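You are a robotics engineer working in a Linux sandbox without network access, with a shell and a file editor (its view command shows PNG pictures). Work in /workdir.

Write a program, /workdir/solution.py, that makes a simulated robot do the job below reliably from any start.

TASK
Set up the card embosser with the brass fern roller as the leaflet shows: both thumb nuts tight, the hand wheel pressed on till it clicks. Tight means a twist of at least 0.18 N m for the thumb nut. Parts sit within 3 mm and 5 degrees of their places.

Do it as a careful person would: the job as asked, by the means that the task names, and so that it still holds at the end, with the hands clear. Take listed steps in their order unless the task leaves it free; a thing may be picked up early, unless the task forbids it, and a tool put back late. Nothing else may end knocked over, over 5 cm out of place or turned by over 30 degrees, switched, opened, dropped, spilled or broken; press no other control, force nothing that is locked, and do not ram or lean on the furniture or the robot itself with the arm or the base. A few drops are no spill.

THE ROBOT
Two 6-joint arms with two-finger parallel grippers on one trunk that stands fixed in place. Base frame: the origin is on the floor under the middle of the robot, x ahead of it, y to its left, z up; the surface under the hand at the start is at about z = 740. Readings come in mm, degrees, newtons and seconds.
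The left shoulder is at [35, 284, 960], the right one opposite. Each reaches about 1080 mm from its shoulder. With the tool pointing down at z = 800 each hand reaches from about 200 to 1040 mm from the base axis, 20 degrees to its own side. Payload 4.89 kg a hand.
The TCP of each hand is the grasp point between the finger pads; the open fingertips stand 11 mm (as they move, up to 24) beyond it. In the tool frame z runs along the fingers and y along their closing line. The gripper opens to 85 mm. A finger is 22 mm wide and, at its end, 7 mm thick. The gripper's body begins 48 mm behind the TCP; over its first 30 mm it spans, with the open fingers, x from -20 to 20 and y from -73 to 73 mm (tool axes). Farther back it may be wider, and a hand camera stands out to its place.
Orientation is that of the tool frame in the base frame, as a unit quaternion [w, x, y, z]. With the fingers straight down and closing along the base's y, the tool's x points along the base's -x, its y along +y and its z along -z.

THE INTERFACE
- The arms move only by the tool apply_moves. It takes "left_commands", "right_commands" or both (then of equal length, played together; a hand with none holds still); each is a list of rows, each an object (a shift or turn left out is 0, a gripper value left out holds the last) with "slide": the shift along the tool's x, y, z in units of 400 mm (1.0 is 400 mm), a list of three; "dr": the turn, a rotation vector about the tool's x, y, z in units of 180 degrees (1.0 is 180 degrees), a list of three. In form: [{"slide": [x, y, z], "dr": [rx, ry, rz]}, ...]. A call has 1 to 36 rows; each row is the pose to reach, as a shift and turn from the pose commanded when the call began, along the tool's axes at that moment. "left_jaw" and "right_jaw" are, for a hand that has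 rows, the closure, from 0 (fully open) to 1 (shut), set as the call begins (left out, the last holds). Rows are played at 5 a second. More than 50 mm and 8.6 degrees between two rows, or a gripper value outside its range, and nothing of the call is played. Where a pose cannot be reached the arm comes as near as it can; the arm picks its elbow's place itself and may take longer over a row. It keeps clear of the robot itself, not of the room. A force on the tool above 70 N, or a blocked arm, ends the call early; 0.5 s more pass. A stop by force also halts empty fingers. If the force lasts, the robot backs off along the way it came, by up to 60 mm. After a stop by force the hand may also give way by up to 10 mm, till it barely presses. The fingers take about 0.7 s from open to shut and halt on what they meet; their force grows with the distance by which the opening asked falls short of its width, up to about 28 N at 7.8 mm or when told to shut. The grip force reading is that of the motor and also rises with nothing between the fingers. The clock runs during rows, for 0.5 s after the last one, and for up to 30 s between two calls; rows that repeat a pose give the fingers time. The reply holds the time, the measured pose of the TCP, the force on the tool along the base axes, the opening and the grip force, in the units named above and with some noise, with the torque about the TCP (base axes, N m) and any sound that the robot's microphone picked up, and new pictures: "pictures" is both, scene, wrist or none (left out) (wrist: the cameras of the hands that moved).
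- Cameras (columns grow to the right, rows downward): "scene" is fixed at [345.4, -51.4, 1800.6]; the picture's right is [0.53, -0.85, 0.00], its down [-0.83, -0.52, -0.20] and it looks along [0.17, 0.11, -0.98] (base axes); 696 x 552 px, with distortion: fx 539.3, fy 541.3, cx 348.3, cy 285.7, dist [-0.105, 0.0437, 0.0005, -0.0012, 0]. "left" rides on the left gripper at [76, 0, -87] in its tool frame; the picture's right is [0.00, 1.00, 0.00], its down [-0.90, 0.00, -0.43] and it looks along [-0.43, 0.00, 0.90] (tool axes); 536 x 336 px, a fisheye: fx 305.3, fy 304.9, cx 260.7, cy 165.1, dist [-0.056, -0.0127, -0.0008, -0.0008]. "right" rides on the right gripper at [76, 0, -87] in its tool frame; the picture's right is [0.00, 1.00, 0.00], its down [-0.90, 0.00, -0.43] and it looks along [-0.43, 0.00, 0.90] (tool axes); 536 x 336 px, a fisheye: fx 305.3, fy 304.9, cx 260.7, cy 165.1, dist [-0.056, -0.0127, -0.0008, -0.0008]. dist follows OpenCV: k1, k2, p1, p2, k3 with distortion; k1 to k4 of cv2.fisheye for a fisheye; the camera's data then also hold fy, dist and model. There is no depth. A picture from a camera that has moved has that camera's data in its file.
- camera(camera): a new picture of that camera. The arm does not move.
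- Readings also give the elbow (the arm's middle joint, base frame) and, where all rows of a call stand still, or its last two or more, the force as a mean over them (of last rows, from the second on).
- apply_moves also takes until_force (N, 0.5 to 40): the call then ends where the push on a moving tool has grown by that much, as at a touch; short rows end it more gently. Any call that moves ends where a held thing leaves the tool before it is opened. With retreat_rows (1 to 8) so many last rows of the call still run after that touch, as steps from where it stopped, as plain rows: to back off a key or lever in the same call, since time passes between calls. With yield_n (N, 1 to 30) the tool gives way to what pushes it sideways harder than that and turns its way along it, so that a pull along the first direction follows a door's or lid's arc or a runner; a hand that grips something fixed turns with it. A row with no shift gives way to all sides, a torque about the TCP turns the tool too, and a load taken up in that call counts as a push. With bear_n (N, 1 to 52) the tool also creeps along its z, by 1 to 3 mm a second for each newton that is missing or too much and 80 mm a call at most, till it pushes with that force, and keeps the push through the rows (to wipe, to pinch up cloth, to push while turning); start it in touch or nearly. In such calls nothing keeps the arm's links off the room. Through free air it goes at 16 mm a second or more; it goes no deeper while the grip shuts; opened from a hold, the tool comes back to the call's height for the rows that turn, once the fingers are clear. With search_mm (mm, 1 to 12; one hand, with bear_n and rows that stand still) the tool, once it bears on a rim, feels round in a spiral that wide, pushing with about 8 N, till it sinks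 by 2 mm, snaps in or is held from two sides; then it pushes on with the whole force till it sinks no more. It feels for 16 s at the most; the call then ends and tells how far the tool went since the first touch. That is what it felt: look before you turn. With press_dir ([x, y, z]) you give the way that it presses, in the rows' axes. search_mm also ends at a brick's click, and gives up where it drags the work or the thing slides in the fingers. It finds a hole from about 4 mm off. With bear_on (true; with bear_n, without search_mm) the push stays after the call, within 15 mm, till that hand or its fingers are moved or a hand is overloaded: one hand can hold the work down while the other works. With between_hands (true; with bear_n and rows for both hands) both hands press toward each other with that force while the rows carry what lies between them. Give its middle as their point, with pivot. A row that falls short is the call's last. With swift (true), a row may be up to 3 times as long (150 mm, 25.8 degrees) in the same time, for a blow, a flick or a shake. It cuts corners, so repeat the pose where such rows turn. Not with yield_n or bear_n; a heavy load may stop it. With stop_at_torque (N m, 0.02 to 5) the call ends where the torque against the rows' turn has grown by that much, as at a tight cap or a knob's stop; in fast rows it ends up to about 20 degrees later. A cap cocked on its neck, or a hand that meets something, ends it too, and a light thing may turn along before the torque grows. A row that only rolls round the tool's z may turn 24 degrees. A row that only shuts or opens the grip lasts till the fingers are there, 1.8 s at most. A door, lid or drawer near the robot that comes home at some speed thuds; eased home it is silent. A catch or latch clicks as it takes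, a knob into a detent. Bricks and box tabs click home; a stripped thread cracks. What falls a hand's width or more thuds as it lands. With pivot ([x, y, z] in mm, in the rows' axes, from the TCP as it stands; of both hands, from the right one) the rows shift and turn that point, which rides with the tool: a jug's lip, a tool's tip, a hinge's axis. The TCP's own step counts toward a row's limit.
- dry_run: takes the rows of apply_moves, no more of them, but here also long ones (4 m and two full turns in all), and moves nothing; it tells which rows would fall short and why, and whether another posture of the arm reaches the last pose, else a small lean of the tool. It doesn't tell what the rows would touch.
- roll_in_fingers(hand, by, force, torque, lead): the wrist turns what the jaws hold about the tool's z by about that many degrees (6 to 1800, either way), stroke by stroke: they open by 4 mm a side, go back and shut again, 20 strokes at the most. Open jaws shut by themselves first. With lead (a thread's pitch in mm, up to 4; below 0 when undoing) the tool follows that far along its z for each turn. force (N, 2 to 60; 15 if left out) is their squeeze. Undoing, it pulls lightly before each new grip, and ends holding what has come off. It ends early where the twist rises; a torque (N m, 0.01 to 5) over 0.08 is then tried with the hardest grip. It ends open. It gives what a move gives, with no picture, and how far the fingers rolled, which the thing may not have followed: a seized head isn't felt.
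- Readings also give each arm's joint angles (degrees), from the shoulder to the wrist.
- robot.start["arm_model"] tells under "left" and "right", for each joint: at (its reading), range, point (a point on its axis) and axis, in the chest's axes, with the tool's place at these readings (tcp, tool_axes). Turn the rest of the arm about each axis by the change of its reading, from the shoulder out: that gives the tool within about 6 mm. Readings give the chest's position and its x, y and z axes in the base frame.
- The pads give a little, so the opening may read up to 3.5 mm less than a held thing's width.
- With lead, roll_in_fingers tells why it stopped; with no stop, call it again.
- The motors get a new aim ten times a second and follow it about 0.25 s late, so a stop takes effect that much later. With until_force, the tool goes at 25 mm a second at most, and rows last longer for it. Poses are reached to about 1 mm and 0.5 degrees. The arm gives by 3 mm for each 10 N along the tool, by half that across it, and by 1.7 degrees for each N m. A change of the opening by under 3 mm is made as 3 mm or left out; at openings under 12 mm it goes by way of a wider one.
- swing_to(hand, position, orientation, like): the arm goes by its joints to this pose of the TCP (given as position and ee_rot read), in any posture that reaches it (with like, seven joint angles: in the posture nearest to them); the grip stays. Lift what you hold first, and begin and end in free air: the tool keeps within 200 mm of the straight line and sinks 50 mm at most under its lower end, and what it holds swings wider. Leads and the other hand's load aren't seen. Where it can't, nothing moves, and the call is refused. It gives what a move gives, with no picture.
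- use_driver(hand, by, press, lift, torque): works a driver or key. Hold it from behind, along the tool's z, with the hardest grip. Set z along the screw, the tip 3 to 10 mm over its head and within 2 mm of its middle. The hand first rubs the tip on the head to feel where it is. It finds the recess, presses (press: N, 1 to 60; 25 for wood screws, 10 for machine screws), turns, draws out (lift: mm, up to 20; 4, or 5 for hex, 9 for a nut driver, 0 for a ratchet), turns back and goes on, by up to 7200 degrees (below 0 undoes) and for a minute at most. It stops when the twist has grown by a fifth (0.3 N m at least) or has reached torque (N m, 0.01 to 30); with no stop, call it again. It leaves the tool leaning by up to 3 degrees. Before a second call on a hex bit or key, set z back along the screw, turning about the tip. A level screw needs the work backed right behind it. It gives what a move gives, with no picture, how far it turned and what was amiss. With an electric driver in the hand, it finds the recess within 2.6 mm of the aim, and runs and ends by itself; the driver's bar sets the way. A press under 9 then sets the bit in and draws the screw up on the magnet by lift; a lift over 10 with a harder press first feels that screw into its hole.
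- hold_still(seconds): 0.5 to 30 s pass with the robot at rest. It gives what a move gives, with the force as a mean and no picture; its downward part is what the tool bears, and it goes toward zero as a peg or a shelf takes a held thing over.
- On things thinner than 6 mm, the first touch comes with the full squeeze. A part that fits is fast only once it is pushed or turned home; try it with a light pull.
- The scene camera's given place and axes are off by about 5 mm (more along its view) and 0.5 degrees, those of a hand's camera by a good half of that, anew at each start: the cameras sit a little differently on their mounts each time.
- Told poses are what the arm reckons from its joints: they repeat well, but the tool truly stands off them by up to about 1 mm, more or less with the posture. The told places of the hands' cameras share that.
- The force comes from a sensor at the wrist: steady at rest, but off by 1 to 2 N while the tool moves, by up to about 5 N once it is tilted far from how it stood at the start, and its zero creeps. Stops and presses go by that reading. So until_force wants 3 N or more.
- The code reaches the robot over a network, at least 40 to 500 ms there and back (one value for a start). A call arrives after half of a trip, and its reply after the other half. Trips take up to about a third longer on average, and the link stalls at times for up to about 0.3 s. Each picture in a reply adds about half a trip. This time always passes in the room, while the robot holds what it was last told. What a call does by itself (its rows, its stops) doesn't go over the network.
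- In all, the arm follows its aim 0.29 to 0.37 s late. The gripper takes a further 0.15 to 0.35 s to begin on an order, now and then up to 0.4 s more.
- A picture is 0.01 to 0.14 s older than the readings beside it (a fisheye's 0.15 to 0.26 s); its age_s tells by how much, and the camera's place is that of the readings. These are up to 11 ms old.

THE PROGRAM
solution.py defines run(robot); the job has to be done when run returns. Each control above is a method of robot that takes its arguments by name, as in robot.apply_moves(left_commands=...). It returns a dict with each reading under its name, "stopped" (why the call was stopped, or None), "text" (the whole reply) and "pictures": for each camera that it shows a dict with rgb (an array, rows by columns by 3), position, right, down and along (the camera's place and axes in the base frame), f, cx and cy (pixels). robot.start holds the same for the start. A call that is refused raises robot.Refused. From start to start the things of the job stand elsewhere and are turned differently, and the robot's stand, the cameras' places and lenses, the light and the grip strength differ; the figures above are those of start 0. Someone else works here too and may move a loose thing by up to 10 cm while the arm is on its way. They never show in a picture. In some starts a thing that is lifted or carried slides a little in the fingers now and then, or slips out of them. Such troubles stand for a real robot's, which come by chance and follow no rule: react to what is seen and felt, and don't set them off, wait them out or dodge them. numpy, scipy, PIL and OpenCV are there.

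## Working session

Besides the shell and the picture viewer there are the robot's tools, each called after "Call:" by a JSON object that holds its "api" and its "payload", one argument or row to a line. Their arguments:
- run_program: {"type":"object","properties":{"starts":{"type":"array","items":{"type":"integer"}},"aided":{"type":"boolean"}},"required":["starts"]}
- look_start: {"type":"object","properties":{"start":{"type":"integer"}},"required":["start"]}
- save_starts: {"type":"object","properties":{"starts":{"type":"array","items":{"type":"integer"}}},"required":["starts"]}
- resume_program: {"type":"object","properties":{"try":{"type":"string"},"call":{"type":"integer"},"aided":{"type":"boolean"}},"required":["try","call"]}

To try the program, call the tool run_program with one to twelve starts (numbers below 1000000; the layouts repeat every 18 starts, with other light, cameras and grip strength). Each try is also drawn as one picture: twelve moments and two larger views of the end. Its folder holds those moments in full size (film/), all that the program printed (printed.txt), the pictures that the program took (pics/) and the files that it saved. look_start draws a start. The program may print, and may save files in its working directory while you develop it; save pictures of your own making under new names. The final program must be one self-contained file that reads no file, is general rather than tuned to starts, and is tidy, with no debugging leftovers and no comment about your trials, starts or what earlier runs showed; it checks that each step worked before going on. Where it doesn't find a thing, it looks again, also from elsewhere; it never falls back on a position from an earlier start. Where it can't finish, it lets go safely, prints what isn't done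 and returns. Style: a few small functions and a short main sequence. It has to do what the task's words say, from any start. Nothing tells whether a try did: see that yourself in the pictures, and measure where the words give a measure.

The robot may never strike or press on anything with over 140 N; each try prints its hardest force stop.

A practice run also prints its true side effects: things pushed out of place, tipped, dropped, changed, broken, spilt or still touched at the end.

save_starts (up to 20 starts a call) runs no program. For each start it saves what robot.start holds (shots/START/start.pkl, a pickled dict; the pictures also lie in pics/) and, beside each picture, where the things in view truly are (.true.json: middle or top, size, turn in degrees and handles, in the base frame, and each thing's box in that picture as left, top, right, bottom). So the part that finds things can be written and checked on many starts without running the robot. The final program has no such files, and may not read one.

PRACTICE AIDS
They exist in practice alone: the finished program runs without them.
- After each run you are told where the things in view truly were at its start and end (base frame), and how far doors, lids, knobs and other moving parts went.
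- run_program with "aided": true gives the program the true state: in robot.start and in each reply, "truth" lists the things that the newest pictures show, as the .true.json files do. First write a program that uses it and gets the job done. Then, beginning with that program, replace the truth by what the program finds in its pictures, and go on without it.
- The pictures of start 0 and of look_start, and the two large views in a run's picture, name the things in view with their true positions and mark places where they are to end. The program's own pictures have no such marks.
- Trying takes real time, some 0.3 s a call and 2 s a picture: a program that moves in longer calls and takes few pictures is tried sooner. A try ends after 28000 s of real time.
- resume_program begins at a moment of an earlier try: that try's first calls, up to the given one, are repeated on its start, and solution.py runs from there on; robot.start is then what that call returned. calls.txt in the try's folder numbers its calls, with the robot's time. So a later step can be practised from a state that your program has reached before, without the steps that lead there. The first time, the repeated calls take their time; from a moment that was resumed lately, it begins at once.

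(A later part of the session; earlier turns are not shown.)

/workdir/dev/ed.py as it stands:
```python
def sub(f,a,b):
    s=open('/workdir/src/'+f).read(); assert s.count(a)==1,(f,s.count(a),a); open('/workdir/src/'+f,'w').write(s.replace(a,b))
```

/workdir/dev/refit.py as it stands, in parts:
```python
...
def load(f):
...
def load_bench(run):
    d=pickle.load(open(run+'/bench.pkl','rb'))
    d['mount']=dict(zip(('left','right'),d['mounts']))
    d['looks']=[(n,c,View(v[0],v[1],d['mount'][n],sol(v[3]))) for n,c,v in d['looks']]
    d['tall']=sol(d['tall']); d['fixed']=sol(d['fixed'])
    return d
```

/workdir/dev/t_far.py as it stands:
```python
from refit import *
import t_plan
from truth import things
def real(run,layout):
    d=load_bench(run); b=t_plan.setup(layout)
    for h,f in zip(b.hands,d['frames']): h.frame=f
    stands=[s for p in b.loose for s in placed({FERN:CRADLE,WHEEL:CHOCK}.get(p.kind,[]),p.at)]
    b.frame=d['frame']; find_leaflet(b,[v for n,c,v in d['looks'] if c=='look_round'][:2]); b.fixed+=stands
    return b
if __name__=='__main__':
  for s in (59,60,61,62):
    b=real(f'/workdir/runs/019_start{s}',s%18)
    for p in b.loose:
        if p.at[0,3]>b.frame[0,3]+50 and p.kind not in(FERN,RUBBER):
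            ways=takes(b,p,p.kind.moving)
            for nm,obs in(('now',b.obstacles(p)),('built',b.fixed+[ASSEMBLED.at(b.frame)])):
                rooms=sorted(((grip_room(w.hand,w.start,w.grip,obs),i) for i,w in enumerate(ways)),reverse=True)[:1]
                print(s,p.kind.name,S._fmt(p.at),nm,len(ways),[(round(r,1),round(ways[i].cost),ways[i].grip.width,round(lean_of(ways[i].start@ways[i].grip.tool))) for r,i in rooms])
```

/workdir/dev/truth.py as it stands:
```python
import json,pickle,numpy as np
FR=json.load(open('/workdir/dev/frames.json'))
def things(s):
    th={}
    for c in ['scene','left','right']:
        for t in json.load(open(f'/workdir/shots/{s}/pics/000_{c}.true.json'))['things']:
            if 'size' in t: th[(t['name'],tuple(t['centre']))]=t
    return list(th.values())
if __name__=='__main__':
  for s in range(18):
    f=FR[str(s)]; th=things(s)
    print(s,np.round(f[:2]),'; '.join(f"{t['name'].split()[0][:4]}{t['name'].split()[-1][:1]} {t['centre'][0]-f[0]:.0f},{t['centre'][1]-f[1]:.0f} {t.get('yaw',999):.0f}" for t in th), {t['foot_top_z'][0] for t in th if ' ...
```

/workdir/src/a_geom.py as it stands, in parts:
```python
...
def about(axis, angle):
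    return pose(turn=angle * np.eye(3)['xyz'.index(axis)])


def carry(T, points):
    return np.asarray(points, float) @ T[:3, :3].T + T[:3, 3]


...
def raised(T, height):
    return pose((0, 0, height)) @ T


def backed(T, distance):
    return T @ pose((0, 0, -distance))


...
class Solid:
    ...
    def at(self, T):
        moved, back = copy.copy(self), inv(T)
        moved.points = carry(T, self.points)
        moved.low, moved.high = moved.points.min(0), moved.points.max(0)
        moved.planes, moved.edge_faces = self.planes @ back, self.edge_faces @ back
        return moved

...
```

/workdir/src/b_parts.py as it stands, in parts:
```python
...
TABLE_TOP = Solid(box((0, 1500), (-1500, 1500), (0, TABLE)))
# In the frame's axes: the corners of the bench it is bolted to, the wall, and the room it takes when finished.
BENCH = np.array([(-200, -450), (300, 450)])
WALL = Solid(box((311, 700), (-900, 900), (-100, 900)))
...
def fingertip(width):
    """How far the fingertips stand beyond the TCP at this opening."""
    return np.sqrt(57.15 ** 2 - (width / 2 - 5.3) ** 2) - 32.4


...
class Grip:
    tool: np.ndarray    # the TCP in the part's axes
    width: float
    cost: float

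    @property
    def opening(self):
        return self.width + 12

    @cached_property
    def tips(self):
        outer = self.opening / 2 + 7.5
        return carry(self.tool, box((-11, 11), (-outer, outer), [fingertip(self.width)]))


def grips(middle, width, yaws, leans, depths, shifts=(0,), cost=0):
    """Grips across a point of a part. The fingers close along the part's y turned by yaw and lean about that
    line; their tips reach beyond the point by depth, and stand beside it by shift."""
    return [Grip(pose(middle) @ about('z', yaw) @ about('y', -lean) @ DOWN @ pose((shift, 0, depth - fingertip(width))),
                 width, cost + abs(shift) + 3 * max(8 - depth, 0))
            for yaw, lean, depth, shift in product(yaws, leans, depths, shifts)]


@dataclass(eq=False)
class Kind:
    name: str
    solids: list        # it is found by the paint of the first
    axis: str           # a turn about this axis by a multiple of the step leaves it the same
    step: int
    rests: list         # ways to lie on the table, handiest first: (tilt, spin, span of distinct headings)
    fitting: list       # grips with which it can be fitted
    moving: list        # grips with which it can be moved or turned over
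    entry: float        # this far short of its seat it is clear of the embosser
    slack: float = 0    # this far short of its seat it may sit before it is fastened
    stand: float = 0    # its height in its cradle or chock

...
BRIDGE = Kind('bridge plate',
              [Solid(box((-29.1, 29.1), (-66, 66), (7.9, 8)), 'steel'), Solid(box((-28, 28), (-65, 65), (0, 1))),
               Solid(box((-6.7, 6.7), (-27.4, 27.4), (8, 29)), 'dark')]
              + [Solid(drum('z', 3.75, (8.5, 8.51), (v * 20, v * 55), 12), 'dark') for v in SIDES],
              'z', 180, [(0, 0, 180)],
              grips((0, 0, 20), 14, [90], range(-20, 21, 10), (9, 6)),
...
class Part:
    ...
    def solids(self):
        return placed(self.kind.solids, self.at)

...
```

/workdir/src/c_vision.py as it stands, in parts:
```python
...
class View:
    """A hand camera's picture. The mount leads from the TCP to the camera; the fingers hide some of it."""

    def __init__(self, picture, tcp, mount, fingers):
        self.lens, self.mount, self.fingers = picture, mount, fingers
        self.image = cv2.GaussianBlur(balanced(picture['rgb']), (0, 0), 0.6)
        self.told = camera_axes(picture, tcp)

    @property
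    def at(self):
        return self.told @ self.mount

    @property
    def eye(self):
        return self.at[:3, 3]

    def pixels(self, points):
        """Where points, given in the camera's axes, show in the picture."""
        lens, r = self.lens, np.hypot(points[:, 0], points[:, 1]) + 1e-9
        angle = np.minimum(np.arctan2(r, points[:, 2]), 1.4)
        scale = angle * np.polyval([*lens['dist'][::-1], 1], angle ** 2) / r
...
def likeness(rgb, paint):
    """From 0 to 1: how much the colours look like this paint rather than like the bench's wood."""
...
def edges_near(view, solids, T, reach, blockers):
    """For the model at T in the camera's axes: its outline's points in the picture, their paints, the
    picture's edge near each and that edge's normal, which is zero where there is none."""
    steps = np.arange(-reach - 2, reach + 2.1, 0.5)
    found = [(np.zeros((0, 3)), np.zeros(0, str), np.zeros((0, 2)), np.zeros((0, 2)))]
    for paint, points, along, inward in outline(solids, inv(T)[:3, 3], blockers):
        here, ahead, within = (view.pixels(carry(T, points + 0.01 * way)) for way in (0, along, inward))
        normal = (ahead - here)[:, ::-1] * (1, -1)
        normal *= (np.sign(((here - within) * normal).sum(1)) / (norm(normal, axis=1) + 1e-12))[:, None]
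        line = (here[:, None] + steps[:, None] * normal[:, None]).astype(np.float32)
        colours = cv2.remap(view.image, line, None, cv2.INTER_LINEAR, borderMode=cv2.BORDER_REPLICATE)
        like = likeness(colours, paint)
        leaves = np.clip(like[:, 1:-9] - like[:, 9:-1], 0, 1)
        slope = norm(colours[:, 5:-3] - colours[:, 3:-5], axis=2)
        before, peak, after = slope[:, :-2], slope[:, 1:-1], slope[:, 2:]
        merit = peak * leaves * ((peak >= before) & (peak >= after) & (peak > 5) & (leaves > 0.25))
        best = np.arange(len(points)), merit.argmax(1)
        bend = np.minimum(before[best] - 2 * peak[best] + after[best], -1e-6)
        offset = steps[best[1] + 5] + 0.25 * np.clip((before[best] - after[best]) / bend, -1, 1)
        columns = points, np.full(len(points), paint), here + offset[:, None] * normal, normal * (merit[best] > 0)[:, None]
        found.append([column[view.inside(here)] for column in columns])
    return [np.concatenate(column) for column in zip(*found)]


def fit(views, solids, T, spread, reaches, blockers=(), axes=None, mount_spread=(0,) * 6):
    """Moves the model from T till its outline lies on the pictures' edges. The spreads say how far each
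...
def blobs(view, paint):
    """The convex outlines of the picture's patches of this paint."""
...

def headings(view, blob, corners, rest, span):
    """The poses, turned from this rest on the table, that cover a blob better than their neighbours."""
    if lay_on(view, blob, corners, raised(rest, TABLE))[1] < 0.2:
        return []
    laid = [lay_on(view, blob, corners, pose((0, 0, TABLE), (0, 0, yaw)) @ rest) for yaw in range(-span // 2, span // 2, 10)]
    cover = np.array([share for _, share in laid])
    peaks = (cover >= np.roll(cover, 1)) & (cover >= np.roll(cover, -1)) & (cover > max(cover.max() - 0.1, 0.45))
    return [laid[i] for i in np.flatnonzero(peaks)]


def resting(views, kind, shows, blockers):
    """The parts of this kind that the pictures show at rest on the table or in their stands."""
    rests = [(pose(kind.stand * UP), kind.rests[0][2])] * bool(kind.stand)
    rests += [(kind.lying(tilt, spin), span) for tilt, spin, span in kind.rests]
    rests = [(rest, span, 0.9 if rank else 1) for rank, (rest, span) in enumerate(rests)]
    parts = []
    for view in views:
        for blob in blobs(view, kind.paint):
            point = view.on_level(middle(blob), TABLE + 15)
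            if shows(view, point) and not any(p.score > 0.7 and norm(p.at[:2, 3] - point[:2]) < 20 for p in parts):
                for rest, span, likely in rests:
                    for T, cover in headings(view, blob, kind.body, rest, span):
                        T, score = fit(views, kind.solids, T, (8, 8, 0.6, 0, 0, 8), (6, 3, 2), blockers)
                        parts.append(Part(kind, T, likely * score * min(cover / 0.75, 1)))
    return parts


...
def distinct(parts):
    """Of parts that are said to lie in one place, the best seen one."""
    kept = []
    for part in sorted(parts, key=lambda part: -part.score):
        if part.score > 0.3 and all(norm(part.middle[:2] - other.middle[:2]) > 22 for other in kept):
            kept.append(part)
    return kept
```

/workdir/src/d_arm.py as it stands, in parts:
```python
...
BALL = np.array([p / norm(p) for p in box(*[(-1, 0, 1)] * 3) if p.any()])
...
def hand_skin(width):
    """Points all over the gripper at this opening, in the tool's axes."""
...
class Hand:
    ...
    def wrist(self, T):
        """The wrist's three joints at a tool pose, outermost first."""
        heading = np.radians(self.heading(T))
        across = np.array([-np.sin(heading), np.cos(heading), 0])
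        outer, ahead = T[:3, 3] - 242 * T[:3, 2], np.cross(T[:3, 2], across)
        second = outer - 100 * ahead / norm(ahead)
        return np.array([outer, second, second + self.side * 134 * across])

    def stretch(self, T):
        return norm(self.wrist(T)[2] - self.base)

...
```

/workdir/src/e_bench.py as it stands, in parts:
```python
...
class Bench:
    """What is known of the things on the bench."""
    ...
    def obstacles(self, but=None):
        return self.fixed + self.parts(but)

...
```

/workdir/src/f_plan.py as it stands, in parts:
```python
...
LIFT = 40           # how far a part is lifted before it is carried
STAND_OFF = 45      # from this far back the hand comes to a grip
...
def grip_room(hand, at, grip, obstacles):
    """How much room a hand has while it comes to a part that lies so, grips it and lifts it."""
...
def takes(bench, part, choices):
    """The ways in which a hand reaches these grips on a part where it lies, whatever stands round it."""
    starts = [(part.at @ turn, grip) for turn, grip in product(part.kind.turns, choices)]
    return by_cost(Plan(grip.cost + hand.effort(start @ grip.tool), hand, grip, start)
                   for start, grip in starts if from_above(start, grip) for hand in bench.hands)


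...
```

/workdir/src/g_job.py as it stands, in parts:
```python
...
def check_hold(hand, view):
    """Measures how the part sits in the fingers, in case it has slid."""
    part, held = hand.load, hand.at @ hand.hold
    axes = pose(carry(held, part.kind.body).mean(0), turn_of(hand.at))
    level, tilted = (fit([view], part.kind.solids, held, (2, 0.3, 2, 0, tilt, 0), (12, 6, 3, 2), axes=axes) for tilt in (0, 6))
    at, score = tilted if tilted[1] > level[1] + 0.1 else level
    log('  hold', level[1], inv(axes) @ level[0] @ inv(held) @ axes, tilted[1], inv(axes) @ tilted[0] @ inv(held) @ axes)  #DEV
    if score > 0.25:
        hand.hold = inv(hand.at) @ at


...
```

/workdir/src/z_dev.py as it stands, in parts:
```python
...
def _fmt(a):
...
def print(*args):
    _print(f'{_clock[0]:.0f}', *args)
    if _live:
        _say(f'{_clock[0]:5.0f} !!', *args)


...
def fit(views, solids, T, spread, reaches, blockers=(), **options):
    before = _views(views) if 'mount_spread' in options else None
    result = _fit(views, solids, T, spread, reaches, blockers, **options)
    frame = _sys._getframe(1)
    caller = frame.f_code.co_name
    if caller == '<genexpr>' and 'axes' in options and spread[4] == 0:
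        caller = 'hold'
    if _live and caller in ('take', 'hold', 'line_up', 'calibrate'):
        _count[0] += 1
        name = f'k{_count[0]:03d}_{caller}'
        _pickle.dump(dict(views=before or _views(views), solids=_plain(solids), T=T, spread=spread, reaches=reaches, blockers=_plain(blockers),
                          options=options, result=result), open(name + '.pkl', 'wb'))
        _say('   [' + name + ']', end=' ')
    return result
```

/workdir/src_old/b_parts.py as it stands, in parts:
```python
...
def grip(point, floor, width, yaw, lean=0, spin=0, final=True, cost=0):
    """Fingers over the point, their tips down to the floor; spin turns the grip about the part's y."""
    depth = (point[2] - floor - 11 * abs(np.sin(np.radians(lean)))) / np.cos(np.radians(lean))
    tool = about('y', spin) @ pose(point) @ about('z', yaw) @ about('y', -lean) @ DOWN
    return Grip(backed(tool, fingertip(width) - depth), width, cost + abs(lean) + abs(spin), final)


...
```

View /workdir/pics/a.png

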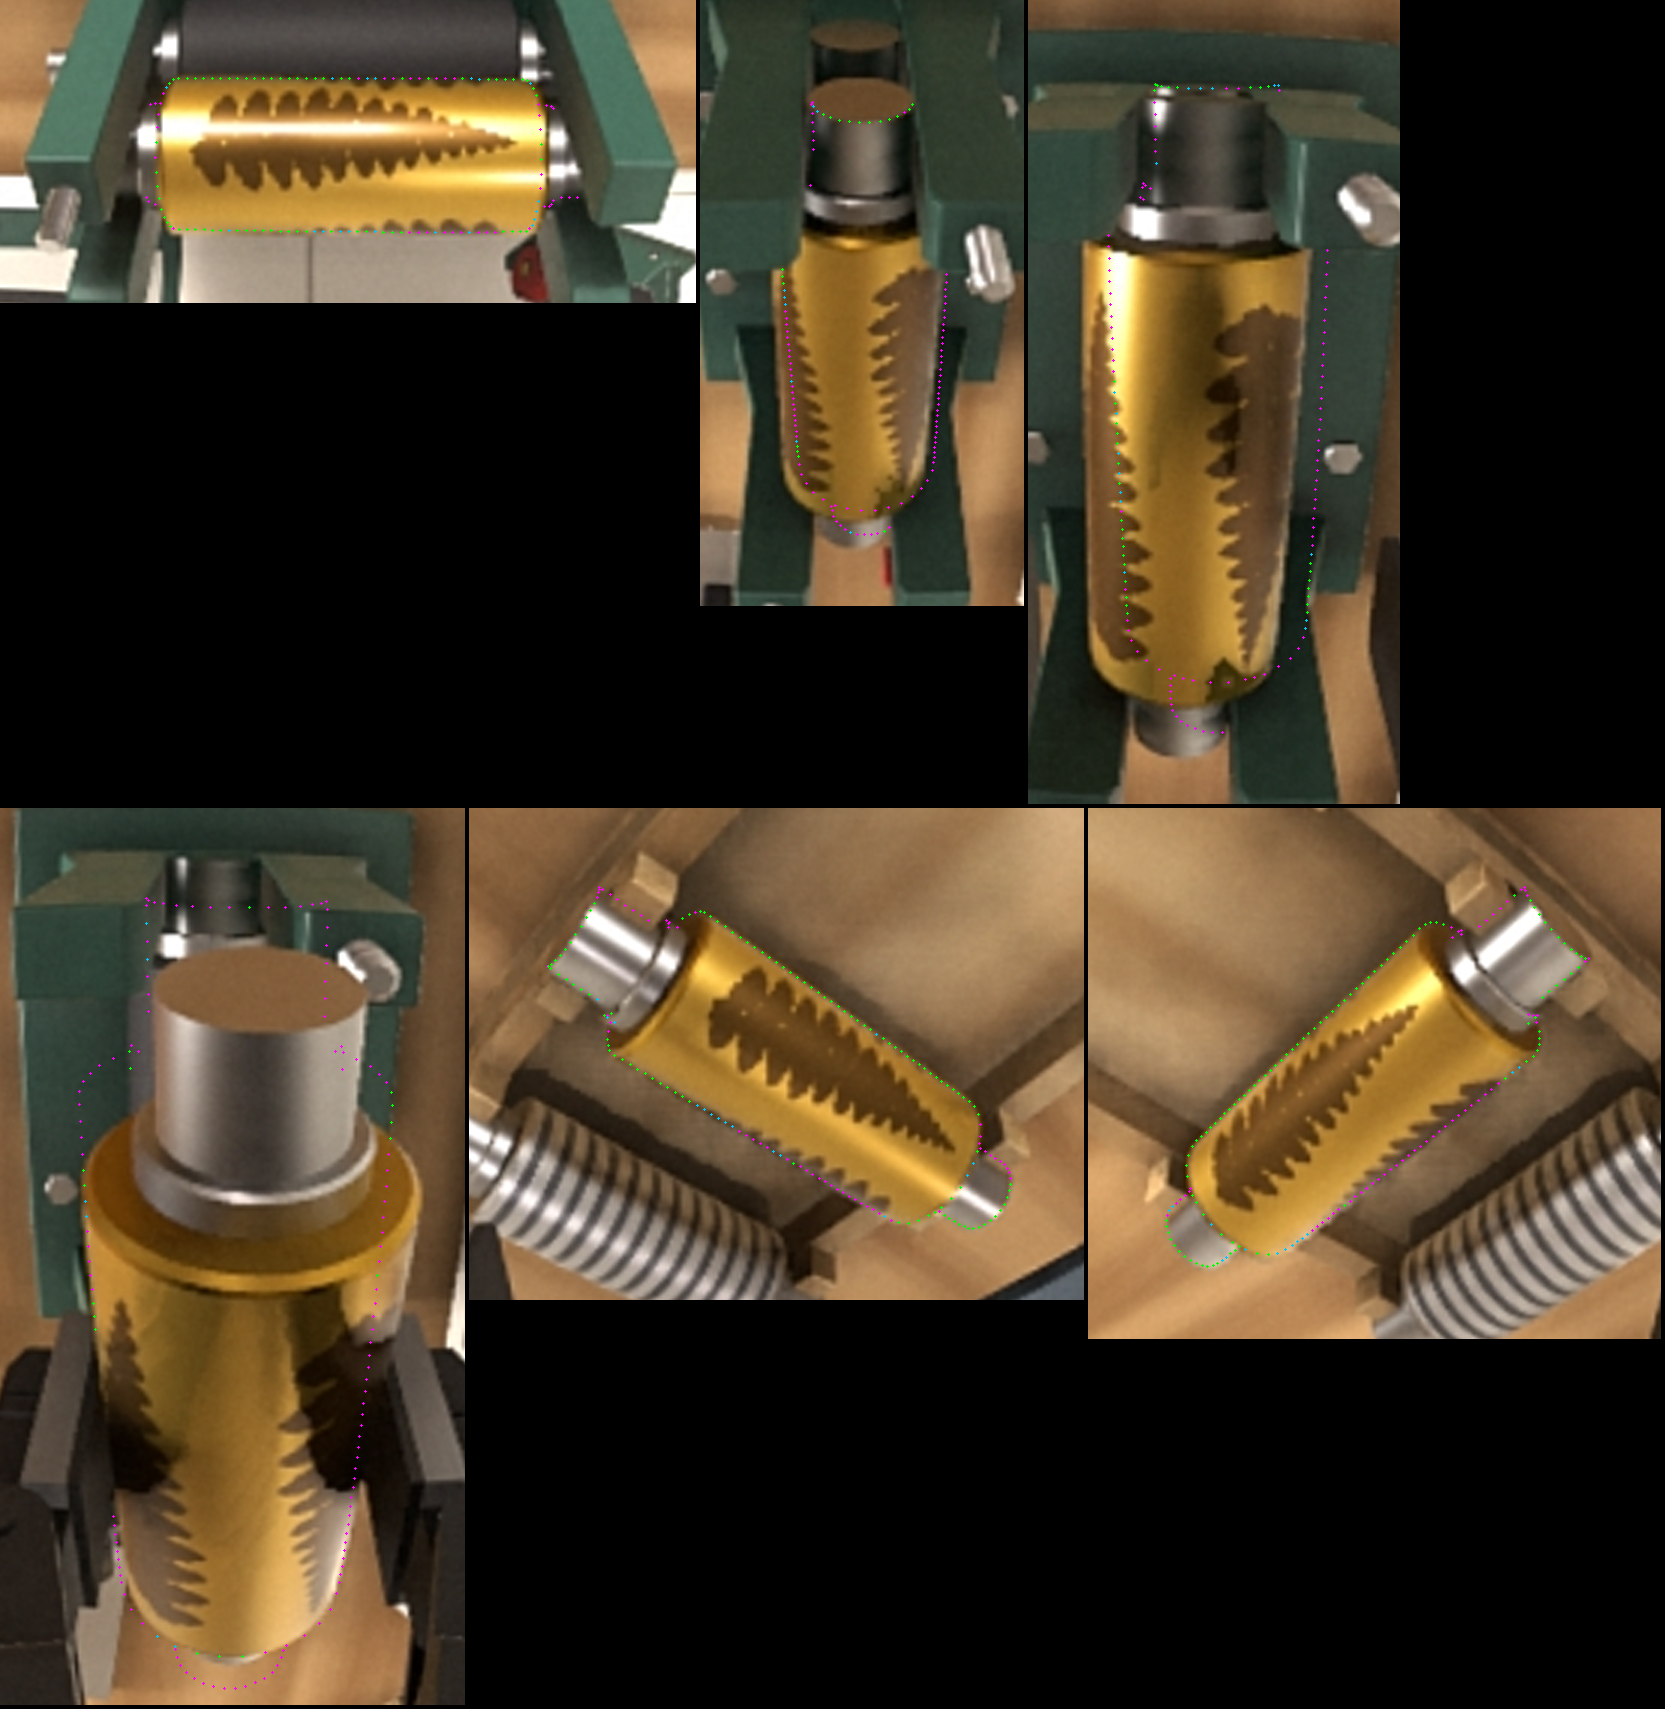

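```bash
cd /workdir/dev && cp -r ../src ../src_020 && cat > e1.py <<'E'
from ed import sub
sub('b_parts.py',"""    solids: list        # it is found by the paint of the first
""","""    solids: list        # it is found by the paint of the first, or else by a black one
""")
sub('b_parts.py',"""    @property
    def paint(self):
        return self.solids[0].paint

""","""    @cached_property
    def marks(self):
        paints = [solid.paint for solid in self.solids if solid is self.solids[0] or solid.paint == 'black']
        return {paint: np.vstack([solid.points for solid in self.solids if solid.paint == paint]) for paint in paints}

    @property
    def paint(self):
        return self.solids[0].paint

    @property
    def body(self):
        return self.marks[self.paint]

""")
sub('b_parts.py',"""    @cached_property
    def body(self):
        return np.vstack([solid.points for solid in self.solids if solid.paint == self.paint])

""","")
sub('b_parts.py',"(8, 29)), 'dark')]","(8, 29)), 'black')]")
sub('c_vision.py',"""    for view in views:
        for blob in blobs(view, kind.paint):
            point""","""    for view, (paint, corners) in product(views, kind.marks.items()):
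        for blob in blobs(view, paint):
            point""")
sub('c_vision.py',"headings(view, blob, kind.body, rest, span)","headings(view, blob, corners, rest, span)")
sub('c_vision.py',"""        like = likeness(colours, paint)
""","""        like = likeness(colours, paint)
        if paint == 'brass':    # the etched fern has other colours, but none of them is green
            green = likeness(colours, 'pure green')
            like = np.where(green[:, -1:] > 0.5, 1 - green, like)
""")
sub('g_job.py',"""    level, tilted = (fit([view], part.kind.solids, held, (2, 0.3, 2, 0, tilt, 0), (12, 6, 3, 2), axes=axes) for tilt in (0, 6))
""","""
    def fitted(tilt, spread):
        start = axes @ about('y', tilt) @ inv(axes) @ held
        return fit([view], part.kind.solids, start, (2, 0.3, 2, 0, spread, 0), (12, 6, 3, 2), axes=axes)

    level = fitted(0, 0)
    tilted = max((fitted(tilt, 6) for tilt in ((0,) if level[1] > 0.4 else range(-40, 41, 10))), key=lambda f: f[1])
""")
sub('z_dev.py',"""    if caller == '<genexpr>' and 'axes' in options and spread[4] == 0:""","""    if caller == 'fitted' and spread[4] == 0:""")
sub('b_parts.py',"BENCH = np.array([(-200, -450), (300, 450)])","BENCH = np.array([(-200, -510), (300, 510)])")
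sub('b_parts.py',"the corners of the bench it is bolted to,","the corners of the bench it is bolted to, with a margin,")
E
python3 e1.py && cd .. && ./build.sh dev && cd dev && cat v6.py && cat > v13.py <<'E'
from refit import *
d=load_bench('/workdir/runs/020_start74')
b=Bench.__new__(Bench); b.frame=d['frame']; b.tall=d['tall']; b.fixed=d['fixed']; b.loose=[]; b.fitted=[]
for n,c,v in d['looks']:
    if c=='look_round': print([(round(p.score,2),S._fmt(p.at)) for p in distinct(resting([v],BRIDGE,b.shows,b.tall))])
d=load('/workdir/runs/020_start73/k016_hold.pkl')
axes=d['options']['axes']; held=d['T']
for t in range(-40,41,10):
    T,s=fit(d['views'],d['solids'],axes@about('y',t)@inv(axes)@held,(2,.3,2,0,6,0),(12,6,3,2),axes=axes)
    print(t,round(s,2),S._fmt(inv(axes)@T@inv(held)@axes))
E
python3 v13.py; python3 v6.py '/workdir/runs/020_start73/k0[0-3]*inspect.pkl' | cut -c1-200
```

```text
1429 ../solution.py
from refit import *
import time
S.log.on=True
for f in sorted(sum((glob.glob(a) for a in sys.argv[1:]),[])):
    d=load(f); t=time.time()
    print(f[-16:-12],end='')
    r=recognise(d['bench'],d['views'],d['part'],d['seat'])
    print('        was',S._fmt(d['seen']),f'{time.time()-t:.1f}s')
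[(np.float64(0.84), '<744.9 -366.4 739.8 | 0.0 0.0 -79.5>')]
[]
[(np.float64(0.59), '<744.5 -365.8 739.9 | 0.0 0.0 -79.5>')]
[]
[]
[]
[]
-40 0.11 <1.3 -0.8 -5.7 | 0.0 -10.4 0.0>
-30 0.1 <2.1 -0.7 -3.9 | -0.0 -4.8 0.0>
-20 0.13 <2.2 -0.8 -2.6 | 0.0 -3.4 0.0>
-10 0.14 <5.6 -0.8 -1.5 | -0.0 -1.6 0.0>
0 0.17 <1.3 -0.1 -2.4 | 0.0 5.9 0.0>
10 0.29 <-2.8 0.4 -2.7 | -0.0 10.9 0.0>
20 0.35 <2.7 0.6 -0.8 | 0.0 19.5 0.0>
30 0.11 <0.8 -0.0 4.1 | 0.0 30.4 0.0>
40 0.2 <1.3 1.0 5.6 | 0.0 42.9 0.0>
k003    0 recognise rubber roller <591.2 371.5 772.2 | 0.0 0.0 4.6> ((0.81, <591.9 371.6 772.6 | 0.0 0.0 4.4>))
        was (<591.9 371.6 772.6 | 0.0 0.0 4.4>, 0.81) 0.3s
k009    0 recognise rubber roller <734.6 73.9 785.3 | 0.1 -0.1 0.0> ((0.65, <734.0 74.1 784.6 | 0.3 -0.7 0.1>))
        was (<734.0 74.1 784.6 | 0.3 -0.7 0.1>, 0.65) 0.4s
k010    0 recognise fern roller <662.7 376.9 772.1 | 0.0 0.0 4.3> ((0.58, <663.7 377.5 772.4 | 0.0 0.0 4.2>))
        was (<663.7 377.5 772.4 | 0.0 0.0 4.2>, 0.58) 0.3s
k014    0 recognise fern roller <734.4 74.1 820.9 | -0.1 -0.3 0.0> ((0.56, <734.1 74.3 820.3 | -0.1 7.9 -0.2>))
        was (<736.7 74.1 817.1 | 1.7 0.9 1.4>, 0.37) 0.1s
k033    0 recognise fern roller <738.0 77.3 831.7 | 2.1 1.4 3.6> ((0.48, <734.0 74.2 820.3 | 0.1 -1.6 0.1>))
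        was (<734.8 74.1 819.8 | 0.3 0.3 0.8>, 0.38) 0.1s
k034    0 recognise pressure block <596.8 70.4 739.7 | 0.0 0.0 15.5> ((0.96, <597.3 71.4 740.3 | 0.0 0.0 15.3>))
        was (<597.3 71.4 740.3 | 0.0 0.0 15.3>, 0.96) 0.3s
k038    0 recognise pressure block <734.2 129.3 831.4 | 0.2 0.0 -0.5> ((0.91, <734.6 129.9 830.4 | 1.3 -0.5 0.1>))
        was (<734.6 129.9 830.4 | 1.3 -0.5 0.1>, 0.91) 0.1s
k039    0 recognise pressure block <767.9 -104.9 739.7 | 0.0 0.0 -37.4> ((0.94, <767.3 -104.7 739.6 | 0.0 0.0 -37.2>))
        was (<767.3 -104.7 739.6 | 0.0 0.0 -37.2>, 0.94) 0.3s
```

```bash
cd /workdir/runs && for s in 72 73 76; do echo == $s; grep -v -E "survey|stopped" 020_start$s/log.txt | awk '{ if ($0 ~ /part hand wheel/) print; if ($0 ~ /recognise hand wheel/) f=1; if (f) print }' | cut -c1-190 | head -24; done
```

```text
== 72
   64 part hand wheel 0.90 <837.2 -191.9 765.7 | 0.0 0.0 165.3> [837.91 -189.27 765.70]
  705 recognise hand wheel <837.2 -191.9 765.7 | 0.0 0.0 165.3> ((0.71, <833.3 -182.6 772.9 | 0.0 0.0 37.9>))
   [k042_inspect]   705 in seat? 227.70 37.72 <147.7 -180.9 -11.8 | 0.0 0.0 37.7>
   [k043_take]   710 take right hand wheel 0.86 <0.7 0.1 0.0 | 0.0 0.0 -0.0> tool <838.1 -187.6 784.0 | -151.9 74.4 26.8> 20.00
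  715   gripped <0.0 0.1 -0.4 | 0.1 0.1 -0.2> 51.70 24.70 [-0.20 -0.40 1.10]
   [k044_hold]   722   hold 0.66 <-0.4 0.0 0.5 | 0.0 0.0 0.0> 0.65 <-0.3 -0.0 0.5 | 0.0 -0.5 -0.0>
   [k045_line_up]   722   frame here 0.69 <-0.0 -0.0 0.0 | 0.0 0.0 0.0>
  726   lined up <0.2 -20.3 -0.3 | -0.4 -0.1 0.3> [-0.80 -0.10 -0.10]
  728   in <-0.3 -1.0 0.1 | 0.1 -0.0 -0.2> [-0.50 -1.50 -0.60]
  740 recognise hand wheel <684.9 -3.0 784.8 | 0.1 0.0 0.0> ((0.82, <685.0 -3.2 783.8 | -0.8 0.2 0.3>))
   [k046_inspect]   740 in seat? 0.91 0.78 <-0.2 -1.2 -0.9 | -0.8 0.2 0.2>
  748   press 10 <-1.0 -0.6 0.3 | 0.1 0.4 0.2> [-1.70 -8.80 -1.10] 
  751   press 14 <-1.3 -0.7 0.4 | 0.2 0.5 0.3> [-2.00 -13.70 -1.00] 
  753   press 18 <-2.1 -0.5 0.8 | 0.2 0.7 0.3> [-2.90 -17.20 -0.50] snap
  765 recognise hand wheel <685.0 -3.2 783.8 | -0.8 0.2 0.3> ((0.86, <685.1 -1.2 784.2 | -0.7 -0.1 0.0>))
   [k047_inspect]   765 in seat? 0.94 0.67 <-0.1 0.8 -0.4 | -0.7 -0.1 -0.1>
  765 !! The embosser is set up.
== 73
   55 part hand wheel 0.66 <843.3 -273.0 772.0 | 0.0 0.0 -39.8> [841.60 -275.07 771.97]
  753 recognise hand wheel <843.3 -273.0 772.0 | 0.0 0.0 -39.8> ((0.85, <845.8 -270.9 771.2 | 0.0 0.0 -38.7>))
   [k061_inspect]   753 in seat? 283.63 38.70 <110.9 -268.8 -12.2 | 0.0 0.0 -38.7>
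   [k062_take]   756 take right hand wheel 0.73 <0.3 0.2 0.0 | 0.0 0.0 -0.1> tool <841.7 -276.4 782.4 | -69.8 145.6 12.3> 20.00
  760   gripped <-0.1 -0.3 -0.1 | -0.5 -0.0 0.1> 51.60 32.30 [0.40 1.00 0.50]
   [k063_hold]   766   hold 0.74 <-0.2 0.0 -0.4 | 0.0 0.0 0.0> 0.76 <-0.1 0.0 -0.4 | 0.0 -0.4 0.0>
   [k064_line_up]   766   frame here 0.33 <0.1 -0.0 0.0 | 0.0 0.0 0.0>
  767   lined up <-0.2 -20.1 0.2 | 0.0 0.0 0.1> [0.00 0.80 -0.30]
  768   in <0.1 -11.9 -0.2 | 0.0 0.0 0.1> [-0.20 1.30 -0.10]
  769   in <-0.1 -12.0 -0.1 | 0.0 0.0 0.1> [0.00 1.60 -0.40]
   [k065_hold]   772   hold 0.73 <0.0 0.0 -0.1 | 0.0 0.0 0.0> 0.73 <0.2 0.0 -0.2 | -0.0 -0.4 0.0>
   [k066_line_up]   772   frame here 0.36 <0.1 0.1 0.0 | 0.0 0.0 0.0>
  776   lined up <0.2 -20.5 0.7 | -0.0 0.0 0.0> [0.00 1.00 -0.20]
  778   in <0.2 -0.7 0.1 | -0.1 -0.4 0.1> [-0.60 0.80 0.10]
  788 recognise hand wheel <735.3 -2.7 783.6 | -0.1 -10.4 0.1> ((0.81, <735.1 -2.5 782.5 | -0.9 -0.0 0.1>))
   [k067_inspect]   788 in seat? 1.06 0.87 <0.1 -0.4 -1.0 | -0.9 -0.0 0.1>
  796   press 10 <-0.7 -0.7 0.9 | 0.1 0.5 0.1> [-1.80 -11.10 1.10] 
  798   press 14 <-0.8 -0.9 0.9 | 0.1 0.7 0.2> [-3.30 -13.60 1.10] 
  801   press 18 <-1.8 -0.7 1.4 | 0.0 0.8 0.1> [-5.20 -18.80 0.90] snap
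  811 recognise hand wheel <735.1 -2.5 782.5 | -0.9 -0.0 0.1> ((0.80, <735.1 -1.5 783.5 | -0.6 0.4 0.2>))
   [k068_inspect]   811 in seat? 0.60 0.68 <0.1 0.6 0.1 | -0.6 0.4 0.2>
  811 !! The embosser is set up.
== 76
   68 part hand wheel 0.54 <962.9 -350.4 771.9 | 0.0 0.0 4.8> [963.12 -353.09 771.92]
  808 recognise hand wheel <962.9 -350.4 771.9 | 0.0 0.0 4.8> ((0.88, <963.5 -350.5 772.0 | 0.0 0.0 5.4>))
   [k048_inspect]   808 in seat? 299.58 5.42 <178.2 -248.5 -12.2 | 0.0 0.0 5.4>
   [k049_take]   813 take right hand wheel 0.95 <0.1 0.2 -0.0 | 0.0 0.0 0.1> tool <961.8 -358.9 786.7 | -119.3 104.9 11.4> 22.27
  819   gripped <0.4 -0.2 -0.1 | -0.1 -0.2 -0.0> 51.20 35.50 [0.00 -0.60 1.50]
   [k050_hold]   825   hold 0.73 <-0.1 -0.1 -0.5 | 0.0 0.0 0.0> 0.73 <0.0 -0.1 -0.5 | 0.0 -0.9 -0.0>
   [k051_line_up]   825   frame here 0.49 <-0.2 0.1 0.0 | 0.0 0.0 -0.0>
  830   lined up <-0.4 -20.0 -0.0 | -0.1 0.1 -0.2> [-0.50 -0.70 0.80]
  831   in <0.2 -12.2 -0.4 | -0.1 0.1 -0.1> [-0.40 -0.70 1.20]
  833   in <0.2 -11.5 0.2 | -0.1 -0.0 -0.2> [-0.90 0.30 2.50]
   [k052_hold]   837   hold 0.76 <0.1 -0.0 -0.0 | 0.0 0.0 0.0> 0.75 <0.2 0.0 -0.0 | 0.0 -0.8 -0.0>
   [k053_line_up]   837   frame here 0.50 <-0.1 0.0 0.0 | 0.0 0.0 -0.0>
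  841   lined up <-0.7 -20.3 -0.5 | -0.1 -0.3 0.2> [-0.50 -0.70 0.60]
  843   in <-0.0 -1.0 -0.0 | -0.1 0.2 0.0> [-0.20 -2.00 1.70]
  854 recognise hand wheel <785.0 -103.1 784.2 | -0.1 -9.8 0.1> ((0.85, <785.0 -102.8 783.7 | 0.1 1.7 -0.1>))
   [k054_inspect]   854 in seat? 0.82 0.11 <-0.1 -0.7 -0.5 | 0.1 1.7 -0.1>
  865   press 10 <-0.8 -0.2 -0.1 | -0.0 0.3 -0.2> [-1.80 -9.40 1.60] 
  867   press 14 <-1.0 -0.3 -0.0 | 0.0 0.5 -0.1> [-1.20 -13.70 1.90] 
  870   press 18 <-1.3 -0.2 0.0 | 0.1 0.7 0.0> [-0.60 -17.50 1.70] 
  872   press 22 <-2.2 -0.4 0.2 | -0.0 0.6 -0.1> [-3.90 -21.30 3.60] snap
  884 recognise hand wheel <785.0 -102.8 783.7 | 0.1 1.7 -0.1> ((0.82, <785.5 -101.5 783.9 | -0.7 1.6 0.1>))
   [k055_inspect]   884 in seat? 0.74 0.68 <0.4 0.5 -0.3 | -0.7 1.6 0.1>
  884 !! The embosser is set up.
```

```bash
cd /workdir/runs && grep -v -E "survey|stopped" 020_start72/log.txt | awk '{ if ($0 ~ /recognise thumb/) f=1;  if ($0 ~ /recognise hand wheel/) f=0; if (f) print }' | cut -c1-170 | head -48
```

```text
  344 recognise thumb nut <666.6 -180.4 740.5 | 0.0 0.0 -14.9> ((0.98, <666.8 -180.7 740.2 | 0.0 0.0 5.9>))
   [k030_inspect]   344 in seat? 336.35 0.00 <-38.8 -310.7 -122.9 | 0.0 0.0 5.7>
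   [k031_take]   348 take right thumb nut 0.93 <-0.0 -0.1 -0.0 | 0.0 0.0 -0.0> tool <666.8 -180.9 767.5 | 9.2 -179.8 0.0> 0.00
  353   gripped <-0.2 -0.3 0.8 | 0.3 0.1 -0.1> 25.70 25.20 [0.10 0.70 0.40]
  359   gripped <-0.8 0.1 0.2 | -0.2 -0.0 0.1> 24.00 24.70 [-0.80 0.40 0.10]
   [k032_hold]   368   hold 0.68 <-0.6 -0.2 0.4 | 0.0 0.0 0.0> 0.68 <-0.6 -0.2 0.5 | 0.0 -0.5 -0.0>
   [k033_line_up]   368   frame here 0.65 <-0.3 0.0 0.0 | 0.0 0.0 0.0>
  372   lined up <0.2 -0.0 7.1 | 0.2 -0.1 0.1> [0.00 0.80 -0.10]
  374   in <0.2 -0.3 4.3 | -0.0 -0.1 0.1> [0.40 0.80 0.70]
  384   pulled 0.00 [0.10 0.50 -7.70] <-0.5 0.7 3.6 | 0.2 0.2 91.2>
  402 recognise thumb nut <705.1 129.3 866.8 | 0.0 -0.4 -88.5> ((0.83, <704.4 130.0 867.1 | -0.1 1.9 -6.2>))
   [k034_inspect]   402 in seat? 0.51 1.89 <-0.5 -0.1 3.9 | -0.1 1.9 -6.3>
  410   gripped <0.4 -0.4 -0.2 | 0.2 0.0 -0.0> 25.70 25.60 [1.70 0.80 1.40]
  413   stroke -120.02 [-0.07 -0.61 -0.69] [0.60 -0.50 1.40] [0.06 0.03 0.03] 25.70
  423   gripped <-0.2 -0.3 0.2 | -0.1 -0.1 -0.0> 25.70 25.10 [1.20 0.20 1.30]
  427   stroke -120.20 [-0.05 -0.33 -0.09] [0.20 -0.40 1.30] [0.07 0.07 0.01] 25.70
  436   gripped <-0.0 -0.3 -0.3 | -0.2 0.2 0.0> 25.70 24.60 [1.30 0.40 1.10]
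  441   stroke -119.67 [-0.04 -0.33 -0.49] [0.60 -0.90 1.60] [0.11 0.10 0.00] 25.70
  451   gripped <0.0 -0.4 0.6 | -0.1 0.1 -0.0> 25.70 25.20 [1.30 0.50 1.50]
  456   stroke -119.80 [-0.18 -0.48 0.51] [0.30 -0.20 -0.80] [0.01 0.00 0.01] 25.70
  466   gripped <0.2 -0.3 -0.2 | -0.0 -0.1 0.2> 26.00 24.80 [-0.10 -1.00 0.70]
  471   stroke -119.93 [0.18 -0.54 -0.39] [0.50 -0.30 -1.20] [0.03 0.05 0.00] 26.00
  482   gripped <0.1 -0.3 -0.6 | -0.1 0.0 0.1> 26.00 24.90 [0.60 0.20 1.10]
  484   stroke -67.04 [0.09 -0.19 -1.09] [-0.50 -0.90 0.60] [0.09 -0.06 0.05] 25.20
  486     twist 0.05 -65.98 25.20
  487     twist 0.08 -69.82 25.20
  488     twist 0.01 -73.81 24.80
  490     twist 0.02 -77.70 24.50
  491     twist 0.08 -81.66 24.50
  492     twist 0.09 -85.73 24.50
  493     twist 0.13 -89.54 24.00
  494     twist 0.16 -93.39 24.00
  496     twist 0.22 -97.50 24.00
  497     twist 0.25 -101.22 24.00
  498     twist 0.30 -105.38 24.00
  500     twist 0.40 -108.98 24.50
  501     twist 0.39 -113.18 24.50
  502     twist 0.27 -117.39 24.80
  516 recognise thumb nut <704.4 130.0 867.1 | -0.1 1.9 -6.2> ((0.62, <704.5 129.8 862.3 | 0.3 1.3 5.5>))
   [k035_inspect]   516 in seat? 0.91 1.34 <-0.3 -0.2 -0.8 | 0.3 1.3 5.4>
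  530 recognise thumb nut <562.1 -160.8 740.4 | 0.0 0.0 -21.4> ((0.89, <561.7 -160.8 740.4 | 0.0 0.0 6.4>))
   [k036_inspect]   530 in seat? 241.78 0.00 <-103.9 -180.5 -122.7 | 0.0 0.0 6.3>
   [k037_take]   534 take right thumb nut 0.71 <0.2 -0.2 -0.0 | 0.0 0.0 0.0> tool <561.9 -161.0 767.7 | 10.1 -179.7 0.0> 0.00
  539   gripped <0.7 0.0 0.5 | 0.1 0.3 -0.1> 24.80 25.10 [-0.30 0.10 0.40]
  546   gripped <-0.3 -0.3 -0.2 | -0.4 -0.3 0.3> 24.00 24.80 [0.40 0.30 0.50]
   [k038_hold]   555   hold 0.58 <-0.4 -0.2 0.6 | 0.0 0.0 0.0> 0.58 <-0.6 -0.2 0.9 | 0.0 -1.0 0.0>
   [k039_line_up]   555   frame here 0.54 <-0.1 0.0 0.0 | 0.0 0.0 -0.0>
  559   lined up <-0.5 0.3 8.4 | 0.1 -0.1 -0.0> [0.00 0.40 -0.10]
```

```bash
cd /workdir/dev && cat > t_why.py <<'E'
from t_far import *
def why(hand,at,grip,obs,names):
    tool=at@grip.tool
    poses=[backed(tool,b) for b in (fingertip(grip.opening)-fingertip(grip.width),20,STAND_OFF)]+[raised(tool,LIFT)]
    out=[]
    for k,T in enumerate(poses):
        sk=hand_skin(round(grip.opening)); P=carry(T,sk); W=np.vstack(hand.wrist(T)[:,None]+64*BALL)
        for s,n in zip(obs,names):
            if s is TABLE_TOP: continue
            for nm,pts in(('hand',P),('wrist',W)):
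                g=(pts@s.planes[:,:3].T+s.planes[:,3]).max(1); i=g.argmin()
                out.append((round(g[i],1),k,n,nm,tuple(sk[i].round().tolist()) if nm=='hand' else i//len(BALL)))
    return min(out)
def names(b,obs):
    r=[]
    for s in obs:
        c=carry(inv(b.frame),s.points); r.append('%d..%d,%d..%d,z%d'%(c[:,0].min(),c[:,0].max(),c[:,1].min(),c[:,1].max(),c[:,2].max()))
    return r
if __name__=='__main__':
  for s,nm in ((59,'thumb nut'),(59,'hand wheel'),(60,'pressure block'),(61,'hand wheel'),(62,'hand wheel')):
    b=real(f'/workdir/runs/019_start{s}',s%18)
    p=max((p for p in b.loose if p.kind.name==nm),key=lambda p:p.at[0,3])
    ways=takes(b,p,p.kind.moving); obs=b.obstacles(p)
    rooms=sorted(((grip_room(w.hand,w.start,w.grip,obs),i) for i,w in enumerate(ways)),reverse=True)[:4]
    print(s,nm,S._fmt(inv(b.frame)@p.at),len(ways),names(b,b.tall[-1:]))
    for r,i in rooms:
        w=ways[i]; T=w.start@w.grip.tool
        print('   ',round(r,1),w.hand.name,w.grip.width,'z',T[:3,2].round(2),'x',T[:3,0].round(2),'st',round(w.hand.stretch(T)),why(w.hand,w.start,w.grip,obs,names(b,obs)))
E
python3 t_why.py | sed 's/np.float64//g; s/np.int64//g'
```

```text
59 thumb nut <64.9 15.8 -0.2 | 0.0 0.0 -0.1> 1383 ['97..250,-193..226,z266']
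    1.3 right 25 z [ 0.  0. -1.] x [-1.  0. -0.] st 804 ((1.3), 0, '-49..49,-74..74,z11', 'hand', (11.0, -26.0, 23.0))
    1.3 right 25 z [ 0.  0. -1.] x [-1.  0. -0.] st 804 ((1.3), 0, '-49..49,-74..74,z11', 'hand', (11.0, -26.0, 23.0))
    1.3 right 25 z [ 0.  0. -1.] x [-1.  0. -0.] st 803 ((1.3), 0, '-49..49,-74..74,z11', 'hand', (11.0, -26.0, 16.0))
    -0.8 right 25 z [ 0.25 -0.07 -0.97] x [ 0.93 -0.25  0.26] st 758 ((-0.8), 0, '10..28,48..61,z114', 'hand', (-36.0, -19.0, -85.0))
59 hand wheel <216.6 -266.4 31.8 | 0.0 0.0 -4.1> 61 ['97..250,-193..226,z266']
    5.6 right 52 z [ 0.34 -0.02 -0.94] x [-0.07 -1.   -0.  ] st 803 ((5.6), 0, '182..197,-287..-241,z11', 'hand', (-11.0, 40.0, 18.0))
    3.1 right 22 z [ 0.34 -0.02 -0.94] x [-0.94  0.07 -0.34] st 801 ((3.1), 0, '95..272,-193..226,z268', 'hand', (20.0, 66.0, -81.0))
    2.9 right 52 z [ 0.35  0.24 -0.91] x [ 0.02 -0.97 -0.24] st 797 ((2.9), 0, '182..197,-287..-241,z11', 'hand', (11.0, 40.0, 18.0))
    2.4 right 52 z [ 0.35  0.24 -0.91] x [-0.02  0.97  0.24] st 797 ((2.4), 0, '95..272,-193..226,z268', 'hand', (97.0, 0.0, -85.0))
60 pressure block <216.6 -250.7 -0.8 | 0.0 0.0 -83.9> 14 ['94..248,-194..225,z266']
    -6.5 right 30 z [ 0.7   0.07 -0.71] x [-0.7  -0.07 -0.71] st 774 ((-6.5), 3, '92..270,-194..225,z268', 'hand', (-20.0, 67.0, -50.0))
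    -6.8 right 30 z [ 0.7   0.07 -0.71] x [-0.7  -0.07 -0.71] st 776 ((-6.8), 3, '92..270,-194..225,z268', 'hand', (-20.0, 67.0, -50.0))
    -7.0 right 30 z [ 0.7   0.07 -0.71] x [-0.7  -0.07 -0.71] st 777 ((-7.0), 3, '92..270,-194..225,z268', 'hand', (-20.0, 67.0, -50.0))
    -7.0 right 30 z [ 0.7   0.07 -0.71] x [-0.7  -0.07 -0.71] st 778 ((-7.0), 3, '92..270,-194..225,z268', 'hand', (-20.0, 67.0, -50.0))
61 hand wheel <254.0 -206.4 32.0 | 0.0 0.0 -2.0> 193 ['76..246,-159..266,z266']
    2.9 right 52 z [ 0.34  0.25 -0.91] x [ 0.05 -0.97 -0.24] st 695 ((2.9), 0, '220..233,-228..-182,z12', 'hand', (11.0, 40.0, 18.0))
    1.9 right 52 z [ 0.31  0.49 -0.81] x [ 0.14 -0.87 -0.47] st 693 ((1.9), 0, '220..233,-228..-182,z12', 'hand', (11.0, 40.0, 18.0))
    1.9 right 52 z [ 0.31  0.49 -0.81] x [-0.14  0.87  0.47] st 693 ((1.9), 0, '220..233,-228..-182,z12', 'hand', (-11.0, -40.0, 18.0))
    1.5 right 52 z [ 0.34  0.25 -0.91] x [ 0.05 -0.97 -0.24] st 696 ((1.5), 0, '220..233,-228..-182,z12', 'hand', (11.0, 40.0, 18.0))
62 hand wheel <244.0 -259.3 30.3 | 0.0 0.0 12.2> 71 ['89..249,-210..212,z266']
    2.9 right 52 z [ 0.27  0.32 -0.91] x [ 0.29 -0.93 -0.24] st 794 ((2.9), 0, '206..228,-288..-241,z10', 'hand', (11.0, 40.0, 18.0))
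    1.5 right 52 z [ 0.27  0.32 -0.91] x [ 0.29 -0.93 -0.24] st 795 ((1.5), 0, '206..228,-288..-241,z10', 'hand', (11.0, 40.0, 18.0))
    0.7 right 52 z [ 0.49  0.1  -0.87] x [ 0.21 -0.98 -0.  ] st 750 ((0.7), 0, '206..228,-288..-241,z10', 'hand', (-11.0, 40.0, 18.0))
    0.0 right 52 z [ 0.33  0.07 -0.94] x [ 0.21 -0.98 -0.  ] st 785 ((0.0), 3, '87..271,-210..212,z268', 'hand', (-56.0, -19.0, -85.0))
```

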